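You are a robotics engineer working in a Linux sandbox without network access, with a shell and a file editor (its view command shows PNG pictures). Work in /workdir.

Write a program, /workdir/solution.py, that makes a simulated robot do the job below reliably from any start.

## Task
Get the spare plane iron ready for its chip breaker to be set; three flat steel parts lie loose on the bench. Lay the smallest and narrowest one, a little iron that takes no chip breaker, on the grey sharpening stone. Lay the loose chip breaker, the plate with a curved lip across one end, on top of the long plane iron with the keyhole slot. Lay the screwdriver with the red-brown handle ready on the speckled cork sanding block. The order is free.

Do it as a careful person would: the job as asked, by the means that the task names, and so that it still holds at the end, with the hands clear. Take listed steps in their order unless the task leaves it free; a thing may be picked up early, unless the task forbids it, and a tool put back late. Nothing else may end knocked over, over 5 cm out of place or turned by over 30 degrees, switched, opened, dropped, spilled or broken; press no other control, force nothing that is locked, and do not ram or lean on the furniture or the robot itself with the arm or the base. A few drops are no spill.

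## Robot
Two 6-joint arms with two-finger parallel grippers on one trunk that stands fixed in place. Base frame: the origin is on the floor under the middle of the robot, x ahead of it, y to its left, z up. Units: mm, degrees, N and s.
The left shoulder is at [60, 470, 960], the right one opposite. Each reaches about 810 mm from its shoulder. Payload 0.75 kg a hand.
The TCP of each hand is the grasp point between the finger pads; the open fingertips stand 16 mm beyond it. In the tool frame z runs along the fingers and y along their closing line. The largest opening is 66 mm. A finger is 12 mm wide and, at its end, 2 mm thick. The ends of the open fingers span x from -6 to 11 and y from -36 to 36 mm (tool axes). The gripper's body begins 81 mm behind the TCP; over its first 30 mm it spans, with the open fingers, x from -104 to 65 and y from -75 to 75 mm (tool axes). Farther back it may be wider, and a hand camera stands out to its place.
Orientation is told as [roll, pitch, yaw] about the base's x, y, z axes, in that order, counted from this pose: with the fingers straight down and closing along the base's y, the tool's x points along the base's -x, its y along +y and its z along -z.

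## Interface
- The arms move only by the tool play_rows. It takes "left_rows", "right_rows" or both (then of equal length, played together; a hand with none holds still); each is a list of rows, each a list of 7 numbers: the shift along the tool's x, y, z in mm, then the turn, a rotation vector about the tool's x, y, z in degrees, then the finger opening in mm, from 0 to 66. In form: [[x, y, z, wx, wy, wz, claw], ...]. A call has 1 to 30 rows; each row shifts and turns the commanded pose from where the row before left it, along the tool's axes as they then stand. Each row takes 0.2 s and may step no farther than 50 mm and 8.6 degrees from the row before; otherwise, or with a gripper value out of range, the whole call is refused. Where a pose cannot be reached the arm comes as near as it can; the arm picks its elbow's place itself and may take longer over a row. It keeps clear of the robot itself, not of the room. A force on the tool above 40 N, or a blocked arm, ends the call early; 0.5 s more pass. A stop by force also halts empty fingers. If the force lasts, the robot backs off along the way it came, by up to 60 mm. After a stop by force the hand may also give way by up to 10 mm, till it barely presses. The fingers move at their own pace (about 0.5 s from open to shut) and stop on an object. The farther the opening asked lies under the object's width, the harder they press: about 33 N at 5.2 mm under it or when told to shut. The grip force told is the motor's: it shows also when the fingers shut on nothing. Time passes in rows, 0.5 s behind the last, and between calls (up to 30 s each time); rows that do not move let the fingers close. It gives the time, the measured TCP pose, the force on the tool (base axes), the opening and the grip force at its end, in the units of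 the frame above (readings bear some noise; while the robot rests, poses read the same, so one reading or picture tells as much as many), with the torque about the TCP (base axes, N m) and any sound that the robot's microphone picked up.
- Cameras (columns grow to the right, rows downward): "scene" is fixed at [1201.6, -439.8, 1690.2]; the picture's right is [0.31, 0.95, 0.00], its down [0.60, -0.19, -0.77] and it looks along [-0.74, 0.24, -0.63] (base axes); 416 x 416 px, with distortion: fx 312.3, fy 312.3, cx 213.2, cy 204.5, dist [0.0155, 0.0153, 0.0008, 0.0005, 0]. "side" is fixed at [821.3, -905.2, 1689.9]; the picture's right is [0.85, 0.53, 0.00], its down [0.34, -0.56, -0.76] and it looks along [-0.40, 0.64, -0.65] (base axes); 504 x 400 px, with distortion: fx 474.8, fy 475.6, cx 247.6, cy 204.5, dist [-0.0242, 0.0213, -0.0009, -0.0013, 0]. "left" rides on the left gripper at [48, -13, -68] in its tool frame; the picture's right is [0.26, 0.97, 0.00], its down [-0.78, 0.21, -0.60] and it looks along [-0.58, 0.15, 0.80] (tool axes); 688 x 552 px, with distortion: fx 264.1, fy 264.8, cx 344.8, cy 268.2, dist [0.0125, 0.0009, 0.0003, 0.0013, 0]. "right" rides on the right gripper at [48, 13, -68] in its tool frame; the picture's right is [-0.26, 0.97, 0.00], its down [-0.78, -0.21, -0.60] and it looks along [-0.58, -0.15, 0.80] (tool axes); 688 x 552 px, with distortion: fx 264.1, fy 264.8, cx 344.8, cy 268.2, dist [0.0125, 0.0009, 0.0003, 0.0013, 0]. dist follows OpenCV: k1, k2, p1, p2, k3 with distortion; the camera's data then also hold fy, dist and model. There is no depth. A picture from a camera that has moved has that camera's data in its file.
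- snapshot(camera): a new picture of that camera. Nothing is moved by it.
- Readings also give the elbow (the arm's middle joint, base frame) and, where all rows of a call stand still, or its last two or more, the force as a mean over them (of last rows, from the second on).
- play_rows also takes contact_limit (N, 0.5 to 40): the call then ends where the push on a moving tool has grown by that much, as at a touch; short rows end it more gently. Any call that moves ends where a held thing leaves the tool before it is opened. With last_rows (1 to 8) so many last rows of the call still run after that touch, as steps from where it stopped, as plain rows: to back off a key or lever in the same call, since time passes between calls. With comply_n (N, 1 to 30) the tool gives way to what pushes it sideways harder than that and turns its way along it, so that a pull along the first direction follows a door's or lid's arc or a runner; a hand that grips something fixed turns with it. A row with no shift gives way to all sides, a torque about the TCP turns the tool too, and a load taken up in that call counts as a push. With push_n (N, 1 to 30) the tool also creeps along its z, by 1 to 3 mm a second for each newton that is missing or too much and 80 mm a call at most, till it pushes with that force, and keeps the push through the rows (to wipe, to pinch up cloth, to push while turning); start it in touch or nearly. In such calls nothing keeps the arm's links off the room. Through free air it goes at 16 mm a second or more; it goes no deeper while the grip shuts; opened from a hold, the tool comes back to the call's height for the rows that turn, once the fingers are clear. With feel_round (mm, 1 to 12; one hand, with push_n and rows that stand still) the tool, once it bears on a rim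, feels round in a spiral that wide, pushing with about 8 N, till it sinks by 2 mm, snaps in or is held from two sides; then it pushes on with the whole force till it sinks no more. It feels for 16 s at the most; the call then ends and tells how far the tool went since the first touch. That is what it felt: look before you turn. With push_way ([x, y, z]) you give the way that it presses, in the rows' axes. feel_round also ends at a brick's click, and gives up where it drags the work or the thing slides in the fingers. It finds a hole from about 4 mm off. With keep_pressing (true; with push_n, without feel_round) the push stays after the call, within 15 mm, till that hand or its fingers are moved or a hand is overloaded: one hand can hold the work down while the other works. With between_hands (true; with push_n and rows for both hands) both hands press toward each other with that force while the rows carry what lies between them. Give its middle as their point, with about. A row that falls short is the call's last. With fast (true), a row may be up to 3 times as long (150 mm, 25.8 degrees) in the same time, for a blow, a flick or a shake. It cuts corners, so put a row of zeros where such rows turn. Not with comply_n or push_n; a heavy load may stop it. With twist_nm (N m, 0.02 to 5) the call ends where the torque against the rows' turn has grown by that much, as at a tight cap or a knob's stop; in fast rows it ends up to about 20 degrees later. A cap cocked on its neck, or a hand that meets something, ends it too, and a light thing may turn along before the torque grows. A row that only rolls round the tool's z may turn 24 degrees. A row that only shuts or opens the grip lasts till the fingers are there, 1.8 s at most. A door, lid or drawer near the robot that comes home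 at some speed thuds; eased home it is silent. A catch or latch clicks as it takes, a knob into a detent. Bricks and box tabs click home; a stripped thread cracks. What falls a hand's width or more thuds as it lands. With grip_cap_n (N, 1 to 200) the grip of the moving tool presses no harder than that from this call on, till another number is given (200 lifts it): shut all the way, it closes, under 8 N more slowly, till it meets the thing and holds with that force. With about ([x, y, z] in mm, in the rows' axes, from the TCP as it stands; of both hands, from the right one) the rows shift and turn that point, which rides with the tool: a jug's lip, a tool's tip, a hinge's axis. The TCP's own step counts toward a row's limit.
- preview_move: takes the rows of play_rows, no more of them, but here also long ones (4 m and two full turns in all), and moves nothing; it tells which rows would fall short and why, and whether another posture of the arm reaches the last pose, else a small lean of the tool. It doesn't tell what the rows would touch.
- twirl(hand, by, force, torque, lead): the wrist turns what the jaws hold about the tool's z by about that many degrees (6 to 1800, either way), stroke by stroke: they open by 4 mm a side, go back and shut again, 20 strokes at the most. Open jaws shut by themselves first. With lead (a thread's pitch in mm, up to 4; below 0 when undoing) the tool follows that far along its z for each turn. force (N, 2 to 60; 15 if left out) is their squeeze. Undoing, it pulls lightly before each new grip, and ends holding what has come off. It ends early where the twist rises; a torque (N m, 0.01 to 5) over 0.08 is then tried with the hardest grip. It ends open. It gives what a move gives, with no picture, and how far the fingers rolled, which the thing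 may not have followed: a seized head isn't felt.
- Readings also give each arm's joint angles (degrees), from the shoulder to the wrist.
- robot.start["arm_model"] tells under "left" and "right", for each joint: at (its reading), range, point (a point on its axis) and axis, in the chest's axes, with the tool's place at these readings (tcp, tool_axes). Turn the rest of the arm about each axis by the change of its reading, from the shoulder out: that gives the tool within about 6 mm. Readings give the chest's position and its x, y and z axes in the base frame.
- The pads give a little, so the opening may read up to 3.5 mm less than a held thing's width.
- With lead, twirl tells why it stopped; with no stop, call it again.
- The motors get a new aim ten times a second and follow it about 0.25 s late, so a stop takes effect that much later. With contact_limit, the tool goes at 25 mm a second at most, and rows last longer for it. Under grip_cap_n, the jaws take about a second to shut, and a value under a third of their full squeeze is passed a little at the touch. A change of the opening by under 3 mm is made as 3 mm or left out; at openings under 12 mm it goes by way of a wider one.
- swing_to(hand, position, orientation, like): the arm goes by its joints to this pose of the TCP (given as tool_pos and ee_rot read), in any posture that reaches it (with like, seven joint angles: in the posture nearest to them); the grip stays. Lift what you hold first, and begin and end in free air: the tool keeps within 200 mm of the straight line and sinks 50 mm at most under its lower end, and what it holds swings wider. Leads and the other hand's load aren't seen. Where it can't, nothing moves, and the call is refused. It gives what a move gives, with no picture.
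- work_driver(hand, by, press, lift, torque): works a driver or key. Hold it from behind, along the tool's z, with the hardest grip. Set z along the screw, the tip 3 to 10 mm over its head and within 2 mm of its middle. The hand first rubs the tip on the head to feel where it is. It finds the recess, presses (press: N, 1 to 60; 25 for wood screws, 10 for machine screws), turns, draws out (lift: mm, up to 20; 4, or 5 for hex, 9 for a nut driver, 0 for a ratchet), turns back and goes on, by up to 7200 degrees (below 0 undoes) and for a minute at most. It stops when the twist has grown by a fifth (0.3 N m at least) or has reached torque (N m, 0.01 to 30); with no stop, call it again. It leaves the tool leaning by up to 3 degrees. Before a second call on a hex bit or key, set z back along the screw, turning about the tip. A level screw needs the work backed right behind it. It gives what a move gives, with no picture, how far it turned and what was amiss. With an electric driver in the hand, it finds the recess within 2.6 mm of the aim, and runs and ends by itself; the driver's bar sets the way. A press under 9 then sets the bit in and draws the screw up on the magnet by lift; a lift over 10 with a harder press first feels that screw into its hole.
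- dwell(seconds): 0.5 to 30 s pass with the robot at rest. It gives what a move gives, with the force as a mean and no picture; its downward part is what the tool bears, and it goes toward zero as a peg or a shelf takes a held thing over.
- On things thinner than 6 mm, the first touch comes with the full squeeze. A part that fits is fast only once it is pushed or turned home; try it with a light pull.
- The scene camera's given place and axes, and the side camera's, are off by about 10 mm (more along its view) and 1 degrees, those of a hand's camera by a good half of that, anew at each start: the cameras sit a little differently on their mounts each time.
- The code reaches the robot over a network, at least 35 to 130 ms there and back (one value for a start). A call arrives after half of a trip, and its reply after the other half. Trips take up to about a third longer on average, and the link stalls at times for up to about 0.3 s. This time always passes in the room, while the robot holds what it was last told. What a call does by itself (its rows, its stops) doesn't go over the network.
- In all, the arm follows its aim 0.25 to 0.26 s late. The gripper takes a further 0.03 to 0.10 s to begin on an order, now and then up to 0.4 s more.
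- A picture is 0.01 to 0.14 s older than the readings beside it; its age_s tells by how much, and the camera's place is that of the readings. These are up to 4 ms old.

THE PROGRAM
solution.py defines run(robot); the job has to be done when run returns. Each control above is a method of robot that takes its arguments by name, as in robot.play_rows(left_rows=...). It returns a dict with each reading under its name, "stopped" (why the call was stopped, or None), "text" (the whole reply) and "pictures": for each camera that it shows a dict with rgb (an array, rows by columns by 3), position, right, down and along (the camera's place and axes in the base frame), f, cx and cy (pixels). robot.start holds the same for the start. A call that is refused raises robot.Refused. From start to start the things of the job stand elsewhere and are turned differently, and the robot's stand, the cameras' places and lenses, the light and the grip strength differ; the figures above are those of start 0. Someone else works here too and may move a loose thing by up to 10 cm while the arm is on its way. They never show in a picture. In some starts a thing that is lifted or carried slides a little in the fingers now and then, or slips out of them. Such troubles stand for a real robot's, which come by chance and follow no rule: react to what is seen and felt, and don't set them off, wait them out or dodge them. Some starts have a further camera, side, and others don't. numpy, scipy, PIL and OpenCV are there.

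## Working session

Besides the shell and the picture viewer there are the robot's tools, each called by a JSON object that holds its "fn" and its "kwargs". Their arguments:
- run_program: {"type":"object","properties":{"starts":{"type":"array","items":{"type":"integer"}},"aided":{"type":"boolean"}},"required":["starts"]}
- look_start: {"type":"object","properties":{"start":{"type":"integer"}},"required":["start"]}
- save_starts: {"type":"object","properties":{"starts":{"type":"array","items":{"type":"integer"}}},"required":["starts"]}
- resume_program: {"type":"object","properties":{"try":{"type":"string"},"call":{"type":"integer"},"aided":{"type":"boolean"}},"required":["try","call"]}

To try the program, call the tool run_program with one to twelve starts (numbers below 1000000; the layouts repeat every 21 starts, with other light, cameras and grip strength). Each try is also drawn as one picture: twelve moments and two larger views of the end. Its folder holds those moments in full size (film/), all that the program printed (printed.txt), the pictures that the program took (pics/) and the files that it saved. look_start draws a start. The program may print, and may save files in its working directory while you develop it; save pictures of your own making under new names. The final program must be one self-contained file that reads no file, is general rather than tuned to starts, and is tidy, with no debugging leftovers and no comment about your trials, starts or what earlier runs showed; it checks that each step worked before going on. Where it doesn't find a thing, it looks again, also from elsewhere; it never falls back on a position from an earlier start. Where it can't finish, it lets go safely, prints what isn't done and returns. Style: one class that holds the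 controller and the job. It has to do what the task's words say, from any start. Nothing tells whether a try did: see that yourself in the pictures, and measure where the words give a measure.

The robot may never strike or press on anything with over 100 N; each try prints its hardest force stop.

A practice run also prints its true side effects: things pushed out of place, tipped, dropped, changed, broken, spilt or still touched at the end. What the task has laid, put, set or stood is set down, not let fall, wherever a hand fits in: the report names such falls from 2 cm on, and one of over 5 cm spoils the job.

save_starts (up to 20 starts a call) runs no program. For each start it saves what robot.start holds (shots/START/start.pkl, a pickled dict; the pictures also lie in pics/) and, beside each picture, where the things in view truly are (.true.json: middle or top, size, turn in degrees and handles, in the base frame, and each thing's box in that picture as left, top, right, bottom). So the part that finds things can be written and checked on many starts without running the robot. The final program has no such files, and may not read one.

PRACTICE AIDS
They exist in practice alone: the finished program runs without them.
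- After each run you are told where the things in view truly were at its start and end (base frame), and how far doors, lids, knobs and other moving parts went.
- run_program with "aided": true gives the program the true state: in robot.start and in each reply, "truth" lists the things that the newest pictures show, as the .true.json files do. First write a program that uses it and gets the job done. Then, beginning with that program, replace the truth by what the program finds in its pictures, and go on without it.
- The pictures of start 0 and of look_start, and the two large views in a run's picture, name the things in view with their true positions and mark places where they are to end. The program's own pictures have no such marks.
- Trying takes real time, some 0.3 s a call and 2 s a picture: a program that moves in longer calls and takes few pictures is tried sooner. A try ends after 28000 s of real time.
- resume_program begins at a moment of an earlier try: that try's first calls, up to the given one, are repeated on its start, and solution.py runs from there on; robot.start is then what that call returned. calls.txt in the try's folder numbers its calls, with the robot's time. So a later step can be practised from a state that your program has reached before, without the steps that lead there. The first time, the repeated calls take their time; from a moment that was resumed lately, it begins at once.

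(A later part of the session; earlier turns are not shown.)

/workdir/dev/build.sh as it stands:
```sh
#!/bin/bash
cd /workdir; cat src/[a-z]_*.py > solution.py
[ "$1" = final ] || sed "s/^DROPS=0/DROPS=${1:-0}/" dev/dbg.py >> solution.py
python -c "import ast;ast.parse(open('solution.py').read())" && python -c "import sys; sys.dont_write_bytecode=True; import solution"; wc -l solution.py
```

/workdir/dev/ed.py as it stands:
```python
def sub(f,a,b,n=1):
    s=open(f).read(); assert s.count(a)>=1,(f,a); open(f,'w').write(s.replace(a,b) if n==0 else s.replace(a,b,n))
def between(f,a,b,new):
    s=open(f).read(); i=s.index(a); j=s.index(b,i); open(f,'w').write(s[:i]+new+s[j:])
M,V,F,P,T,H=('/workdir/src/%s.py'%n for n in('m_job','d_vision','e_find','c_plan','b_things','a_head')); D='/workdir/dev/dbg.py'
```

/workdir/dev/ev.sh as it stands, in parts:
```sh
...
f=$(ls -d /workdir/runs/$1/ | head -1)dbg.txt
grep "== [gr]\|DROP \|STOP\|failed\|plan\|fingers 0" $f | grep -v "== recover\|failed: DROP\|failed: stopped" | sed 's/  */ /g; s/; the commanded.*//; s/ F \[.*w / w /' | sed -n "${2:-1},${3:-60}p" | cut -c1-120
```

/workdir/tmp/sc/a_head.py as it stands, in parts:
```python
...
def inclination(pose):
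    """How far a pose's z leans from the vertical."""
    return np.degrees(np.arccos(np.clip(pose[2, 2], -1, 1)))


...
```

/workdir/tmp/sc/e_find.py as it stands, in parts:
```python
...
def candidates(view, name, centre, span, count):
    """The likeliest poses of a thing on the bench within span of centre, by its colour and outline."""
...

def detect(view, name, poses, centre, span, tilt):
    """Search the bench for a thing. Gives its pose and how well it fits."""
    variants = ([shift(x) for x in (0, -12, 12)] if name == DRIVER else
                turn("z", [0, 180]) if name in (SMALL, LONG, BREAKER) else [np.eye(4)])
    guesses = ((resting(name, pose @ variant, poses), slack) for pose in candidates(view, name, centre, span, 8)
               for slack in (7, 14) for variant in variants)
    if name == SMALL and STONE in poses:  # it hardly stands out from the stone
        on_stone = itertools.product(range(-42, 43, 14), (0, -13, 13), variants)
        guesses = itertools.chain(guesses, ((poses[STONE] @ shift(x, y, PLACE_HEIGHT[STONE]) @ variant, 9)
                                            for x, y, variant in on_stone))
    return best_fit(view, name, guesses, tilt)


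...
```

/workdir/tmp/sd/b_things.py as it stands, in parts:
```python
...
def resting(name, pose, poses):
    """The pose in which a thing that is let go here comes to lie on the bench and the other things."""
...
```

```bash
cd /workdir; cat > tmp/ed034.py <<'E'
import sys; sys.dont_write_bytecode=True; sys.path.insert(0,'dev')
from ed import *
sub(F,'''def detect(view,''','''def ways_to_lie(name, flat, poses):
    """The poses that a thing seen at about this place may have: on what lies there, or just beside it."""
    pose = resting(name, flat, poses)
    return [pose] if inclination(pose) < 1 else [pose, flat]


def detect(view,''')
sub(F,'''    guesses = ((resting(name, pose @ variant, poses), slack) for pose in candidates(view, name, centre, span, 8)
               for slack in (7, 14) for variant in variants)
''','''    guesses = ((pose, slack) for flat in candidates(view, name, centre, span, 8) for slack in (7, 14)
               for variant in variants for pose in ways_to_lie(name, flat @ variant, poses))
''')
E
python3 tmp/ed034.py; dev/build.sh 10; awk 'length>120' src/*.py; grep -n "left the tool\|^ *9[0-9]\b" runs/032_start29/calls.txt | cut -c1-120 | head; sed -n '115,125p' runs/032_start29/calls.txt | cut -c1-100
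```

```text
1601 solution.py
90:90 145.2 s play_rows
91:91 145.3 s snapshot
92:92 146.7 s play_rows
93:93 146.8 s snapshot
94:94 150.2 s play_rows
95:95 151.0 s swing_to
96:96 151.8 s play_rows
97:97 154.2 s play_rows
98:98 154.3 s snapshot
99:99 161.1 s play_rows
115 199.6 s play_rows
116 199.8 s snapshot
117 203.0 s play_rows
118 205.8 s play_rows
119 205.8 s snapshot
120 212.0 s play_rows
121 214.8 s play_rows
122 214.9 s snapshot
123 220.8 s play_rows
124 222.3 s play_rows
125 222.4 s snapshot
```

{"fn": "resume_program", "kwargs": {"try": "032_start29", "call": 98, "aided": true}}

```text
start 29: the program ran to its end; ended at 290 s after 104 calls; force stops 0; side effects: none; picture: runs/033_start29/film.png
truly, at the start (base frame, mm): block plane iron middle [401.0, -7.0, 881.0], turned 112.0 degrees; diamond sharpening stone middle [507.0, -146.0, 893.0], turned 89.0 degrees; spare chip breaker middle [390.0, 173.0, 888.0], turned 0.0 degrees; spare iron middle [454.0, -32.0, 883.0], turned -63.0 degrees; chip breaker screwdriver middle [352.0, 358.0, 890.0], turned 0.0 degrees; sanding block middle [542.0, 239.0, 895.0], turned 46.0 degrees; spare chip breaker screw middle [390.0, 192.0, 883.0], turned to 179.9 degrees (shut 0.0, open 180.0); beeswax block middle [510.0, 450.0, 891.0], turned 70.0 degrees; smoothing plane lateral lever middle [465.0, -415.0, 985.0], turned to 0.0 degrees (shut -24.0, open 24.0); short jack plane cam lever middle [756.0, 304.0, 985.0], turned to -0.0 degrees (shut 0.0, open 95.0); short jack plane iron middle [755.0, 285.0, 946.0], turned -2.0 degrees; short jack plane lever cap middle [754.0, 259.0, 935.0], turned -2.0 degrees; smoothing plane cam lever middle [462.0, -438.0, 988.0], turned to -0.0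 degrees (shut 0.0, open 95.0); short jack plane chip breaker middle [754.0, 261.0, 927.0], turned -2.0 degrees; short jack plane middle [755.0, 281.0, 943.0], turned -2.0 degrees; short jack plane depth wheel middle [756.0, 299.0, 911.0], turned to 60.0 degrees (shut -120.0, open 240.0)
truly, at the end (base frame, mm): block plane iron middle [508.0, -166.0, 907.0], turned 99.0 degrees; diamond sharpening stone middle [508.0, -166.0, 893.0], turned 99.0 degrees; spare chip breaker middle [390.0, 173.0, 888.0], turned 0.0 degrees; spare iron middle [455.0, -33.0, 881.0], turned -64.0 degrees; chip breaker screwdriver middle [352.0, 358.0, 890.0], turned 0.0 degrees; sanding block middle [542.0, 239.0, 895.0], turned 46.0 degrees; smoothing plane cam lever middle [462.0, -438.0, 988.0], turned to -0.0 degrees (shut 0.0, open 95.0); smoothing plane lateral lever middle [465.0, -415.0, 985.0], turned to 0.0 degrees (shut -24.0, open 24.0); smoothing plane iron middle [458.0, -459.0, 950.0], turned -8.0 degrees; smoothing plane lever cap middle [455.0, -485.0, 939.0], turned -8.0 degrees; smoothing plane chip breaker middle [455.0, -483.0, 932.0], turned -8.0 degrees; smoothing plane middle [457.0, -466.0, 942.0], turned -8.0 degrees; smoothing plane depth wheel middle [460.0, -446.0, 914.0], turned to 60.0 degrees (shut -120.0, open 240.0); jack plane cam lever middle [563.0, -415.0, 988.0], turned to -0.0 degrees (shut 0.0, open 95.0); jack plane lateral lever middle [566.0, -392.0, 986.0], turned to 0.0 degrees (shut -24.0, open 24.0); jack plane iron middle [559.0, -435.0, 950.0], turned -9.0 degrees
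truly, parts that move: spare chip breaker screw turns from 0 (shut) to 180 (open) degrees: 179.9 at the start, 179.9 to 179.9 on the way, 179.9 at the end; smoothing plane lateral lever turns from -24 (shut) to 24 (open) degrees: 0 at the start, 0 to 0 on the way, 0 at the end; short jack plane cam lever turns from 0 (shut) to 95 (open) degrees: -0 at the start, -0 to -0 on the way, -0 at the end; smoothing plane cam lever turns from 0 (shut) to 95 (open) degrees: -0 at the start, -0 to -0 on the way, -0 at the end; short jack plane depth wheel turns from -120 (shut) to 240 (open) degrees: 60 at the start, 60 to 60 on the way, 60 at the end; jack plane depth wheel turns from -120 (shut) to 240 (open) degrees: 60 at the start, 60 to 60 on the way, 60 at the end; short jack plane lateral lever turns from -24 (shut) to 24 (open) degrees: 0 at the start, 0 to 0 on the way, 0 at the end; jack plane cam lever turns from 0 (shut) to 95 (open) degrees: -0 at the start, -0 to -0 on the way, -0 at the end
transfer failed: the fingers don't get down beside it
transfer failed: stopped in row 3 (right hand): the held thing left the tool
done
```

```bash
cd /workdir; grep "== [ags]\|DROP \|STOP\|failed\|plan\|fingers 0\|room\|sharpenin q\|little ir q" runs/033_start29/dbg.txt | grep -v "== survey\|failed: DROP" | sed 's/  */ /g; s/; the commanded.*//; s/ F \[.*w / w /; s/(the readings.*//; s/ d \[.*//' | cut -c1-110 | head -70
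```

```text
 (sharpenin q0.38)
 (little ir q0.45)
 sharpenin q1.00 at [ 512. -151.8 881.5 -1.1] d lean [-0.4 -0.3]
 little ir q0.84 at [ 459.6 -87.9 890.8 -177. ] d lean [-0. 0.]
 plan little iron 10.9 right [180. 20. 30.] None
 sharpenin q0.96 at [ 506.4 -141. 880.7 -1.5]
 little ir q0.95 at [ 455.3 -79.8 889. -176.6]
 plan little iron 12.3 right [180. 20. 20.] None
[ 9 172.3] == grasp little iron
 room [ 1.5 10. ]
 sharpenin q0.92 at [ 506.9 -137.8 879.8 -1.9]
 little ir q0.94 at [ 456.5 -79.5 887.8 -176.9]
 sharpenin q0.91 at [ 507. -137.4 879.9 -2.1]
 little ir q0.93 at [ 457. -79.4 887.8 -176.9]
 sharpenin q0.92 at [ 506.4 -137.4 880.3 -2.2]
 little ir q0.94 at [ 456.5 -79.3 888.3 -176.9]
 sharpenin q0.90 at [ 506.3 -137.4 880.2 -2.2]
 little ir q0.95 at [ 456.6 -79.3 888.3 -177. ]
 room [ 1.5 10. ]
 sharpenin q0.87 at [ 505.3 -135.3 879.7 -2.5]
 little ir q1.00 at [ 456.9 -79.8 887.7 -176.6]
 sharpenin q0.86 at [ 504.7 -134.7 880. -2.6]
 little ir q1.00 at [ 456.8 -79.7 888. -176.6]
 sharpenin q0.87 at [ 504.9 -134.5 879.9 -2.6]
 little ir q1.00 at [ 457.2 -79.8 888.1 -176.6]
 sharpenin q0.85 at [ 504.5 -134.5 880.3 -2.8]
 little ir q1.00 at [ 457.2 -79.9 888.2 -176.7]
 sharpenin q0.85 at [ 504.6 -134.9 880. -2.7]
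 little ir q0.99 at [ 457.1 -80. 888.2 -176.7]
transfer failed: the fingers don't get down beside it
 plan drag inf left [465.1 -81.6 883.3] [586.8 -50.7 875. ] 0 10
 plan little iron 41.5 right [180. 25. -30.] None
 sharpenin q0.94 at [ 507.5 -141. 879.8 -2.2]
 little ir q0.94 at [ 456.6 -79. 889. -177.6]
 plan little iron 17.2 right [180. 35. 10.] None
[ 47 213.3] == grasp little iron
 room [ 1.5 10. ]
 sharpenin q0.89 at [ 504.9 -135.5 880. -2.7]
 little ir q0.97 at [ 456.5 -78.8 888.3 -177. ]
 room [1.5 1.5]
 sharpenin q0.77 at [ 502.8 -133.3 879.7 -3. ]
 little ir q1.00 at [ 456.6 -79.9 888.3 -176.8]
 sharpenin q0.77 at [ 502.8 -132.9 880.2 -2.9]
 little ir q1.00 at [ 457. -79.7 888.8 -176.6]
 sharpenin q0.81 at [ 495. -132.1 879.9 -2.6]
 little ir q0.97 at [ 457.5 -79.9 888.6 -176.5]
 sharpenin q0.79 at [ 494.6 -131.4 880.1 -2.4]
 little ir q0.94 at [ 457.5 -80.1 888.8 -176.4]
[ 69 237.9] fingers 0.0 r tip [449.3 -79.2 891.2] dir 19 w 34.1
[ 71 240.9] == aim 
 (sharpenin q0.69)
 sharpenin q0.89 at [ 512.2 -163.5 879.5 7.9]
[ 75 254.2] == set_down 
 STOP stopped in row 3 (right hand): the held thing left the tool
transfer failed: stopped in row 3 (right hand): the held thing left the tool
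 sharpenin q0.90 at [ 509.5 -164.8 881.5 8. ]
 little ir q0.80 at [ 531.9 -188.9 907.4 171.3]
 plan little iron 0.0 right [180. 10. 0.] None
 sharpenin q0.87 at [ 510.2 -164.8 878.7 8.1]
 little ir q0.86 at [ 531.9 -189.2 905.9 171. ]
 plan little iron -2.0 right [180. 10. 0.] None
[ 82 266.4] == grasp little iron
 room [10. 10.]
 little ir q0.87 at [ 532.4 -188.9 905.4 171. ]
 room [10. 10.]
 sharpenin q0.84 at [ 511.1 -164.6 878.5 8.1]
 little ir q0.91 at [ 532.1 -189. 905. 171. ]
 sharpenin q0.84 at [ 511. -164.5 878.6 8.1]
 little ir q0.87 at [ 532.4 -188.9 905.1 171. ]
[ 91 276.4] fingers 0.0 r tip [ 533.5 -183.9 907.9] dir -9 w 34.1
```

```bash
cd /workdir; dev/build.sh final; cp solution.py final_v2.py; md5sum final_v2.py; diff final_v1.py final_v2.py; awk 'length>120' solution.py; python3 -m pyflakes solution.py 2>&1 | head -3
```

```text
1499 solution.py
8c1468bf10d5ac004c56a693335bdd6f  final_v2.py
163,164c163,169
< def path_over(hand, start, goal, heights, pace):
<     """Tool poses from over start to over goal, the fingertips at these two heights, turning as the wrist allows."""
---
> def at_height(tools, height):
>     """Tool poses raised or lowered till the fingertips are at this height."""
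>     return shift(z=height - (tools @ shift(*TIP))[..., 2, 3]) @ tools
> 
> 
> def path_over(hand, start, goal, pace):
>     """Tool poses from start to goal, with the fingertips going straight and the hand turning as the wrist allows."""
166c171
<     for pose, height in zip((start, goal), heights):
---
>     for pose in (start, goal):
170c175
<         places.append([*tip[:2], height, direction])
---
>         places.append([*tip, direction])
205a211
> HOLDER = np.array([1.16, 1.21, 0.7])  # the size of the stone's wooden holder, as a multiple of the stone's
270c276
<         points = np.vstack([points, along_sides(outline(name) * [1.16, 1.21, 0.7], 8.0)[0]])
---
>         points = np.vstack([points, along_sides(outline(name) * HOLDER, 8.0)[0]])
291c297,299
<         heights = np.maximum(heights, PLACE_HEIGHT[other] * (distances(other, poses[other], apply(flat, grid)) < 0))
---
>         spread = np.abs(apply(np.linalg.inv(poses[other]) @ flat, grid)[:, :2]) / HALF_SIZE[other]
>         for size in (np.ones(3), HOLDER) if other == STONE else (np.ones(3),):
>             heights = np.maximum(heights, size[2] * PLACE_HEIGHT[other] * (spread < size[:2]).all(1))
494a503,515
> def rim_crossing(hand, start, goal, in_tool, stone):
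>     """Tool poses that take the little iron aslant across the stone's rim, where its way from start to goal leads
>     over it. Falling lengthwise on the rim, it would roll over."""
>     middles = np.linspace(*((tool @ in_tool)[:3, 3] for tool in (start, goal)), 40)
>     outside = distances(STONE, stone, middles)
>     if outside.min() > 12 or outside.max() < -5:
>         return []
>     outward = bearing(hand, stone[:3, 3])
>     direction = outward + (heading(stone) - outward) % 90 - 45
>     aslant = turn("z", direction - heading(goal @ FINGERS_DOWN)) @ shift(*-middles[-1]) @ goal
>     return [shift(*middle) @ aslant for middle in middles[(-18 < outside) & (outside < 38)][[0, -1]]]
> 
> 
841a863,868
> def ways_to_lie(name, flat, poses):
>     """The poses that a thing seen at about this place may have: on what lies there, or just beside it."""
>     pose = resting(name, flat, poses)
>     return [pose] if inclination(pose) < 1 else [pose, flat]
> 
> 
846,847c873,874
<     guesses = ((resting(name, pose @ variant, poses), slack) for pose in candidates(view, name, centre, span, 8)
<                for slack in (7, 14) for variant in variants)
---
>     guesses = ((pose, slack) for flat in candidates(view, name, centre, span, 8) for slack in (7, 14)
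>                for variant in variants for pose in ways_to_lie(name, flat @ variant, poses))
1023,1024c1050,1051
<         start, goal = self.tool(), within_reach(self.hand, goal, EASY_REACH)
<         heights = [max(BENCH_Z + 70, apply(pose, TIP)[2]) for pose in (start, goal)]
---
>         goal = within_reach(self.hand, goal, EASY_REACH)
>         ends = [at_height(pose, max(BENCH_Z + 70, apply(pose, TIP)[2])) for pose in (self.tool(), goal)]
1026c1053
<         self.move(*path_over(self.hand, start, goal, heights, 38), goal, pace=38)
---
>         self.move(*path_over(self.hand, *ends, 38), goal, pace=38)
1309c1336
<         start, height = self.tool(), self.carrying_height(goal)
---
>         (part, in_tool), start, height = self.held, self.tool(), self.carrying_height(goal)
1311,1314c1338,1343
<         inward = max(self.front() + EDGE_MARGIN - (start @ self.held[1])[0, 3], 0)
<         heights = [apply(start, TIP)[2] + rise, height + above]
<         return [*line(start, shift(z=min(rise, 10)) @ start, 5), shift(z=rise) @ start,
<                 *path_over(self.hand, shift(x=inward) @ start, goal, heights, 30)]
---
>         inward = max(self.front() + EDGE_MARGIN - (start @ in_tool)[0, 3], 0)
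>         stops = [shift(x=inward, z=rise) @ start, at_height(goal, height + above)]
>         if part == SMALL:
>             stops[1:1] = rim_crossing(self.hand, *stops, in_tool, self.poses[STONE])
>         legs = [path_over(self.hand, *leg, 30) for leg in zip(stops, stops[1:])]
>         return [*line(start, shift(z=min(rise, 10)) @ start, 5), shift(z=rise) @ start, *itertools.chain(*legs)]
1329c1358
<         raised = within_reach(self.hand, shift(z=self.carrying_height(goal) + above - apply(goal, TIP)[2]) @ tools)
---
>         raised = within_reach(self.hand, at_height(tools, self.carrying_height(goal) + above))
1337,1338c1366,1367
<                  - detour / 400 - above / 400 - 0.1 * over_rim - 0.06 * strain(self.hand, raised)
<                  - excess(self.front() + 35 - (raised @ in_tool)[:, 0, 3], 15))
---
>                  - detour / 400 - above / 400 - (0.5 if part == SMALL else 0.1) * over_rim
>                  - 0.06 * strain(self.hand, raised) - excess(self.front() + 35 - (raised @ in_tool)[:, 0, 3], 15))
python3.13: No module named pyflakes
```

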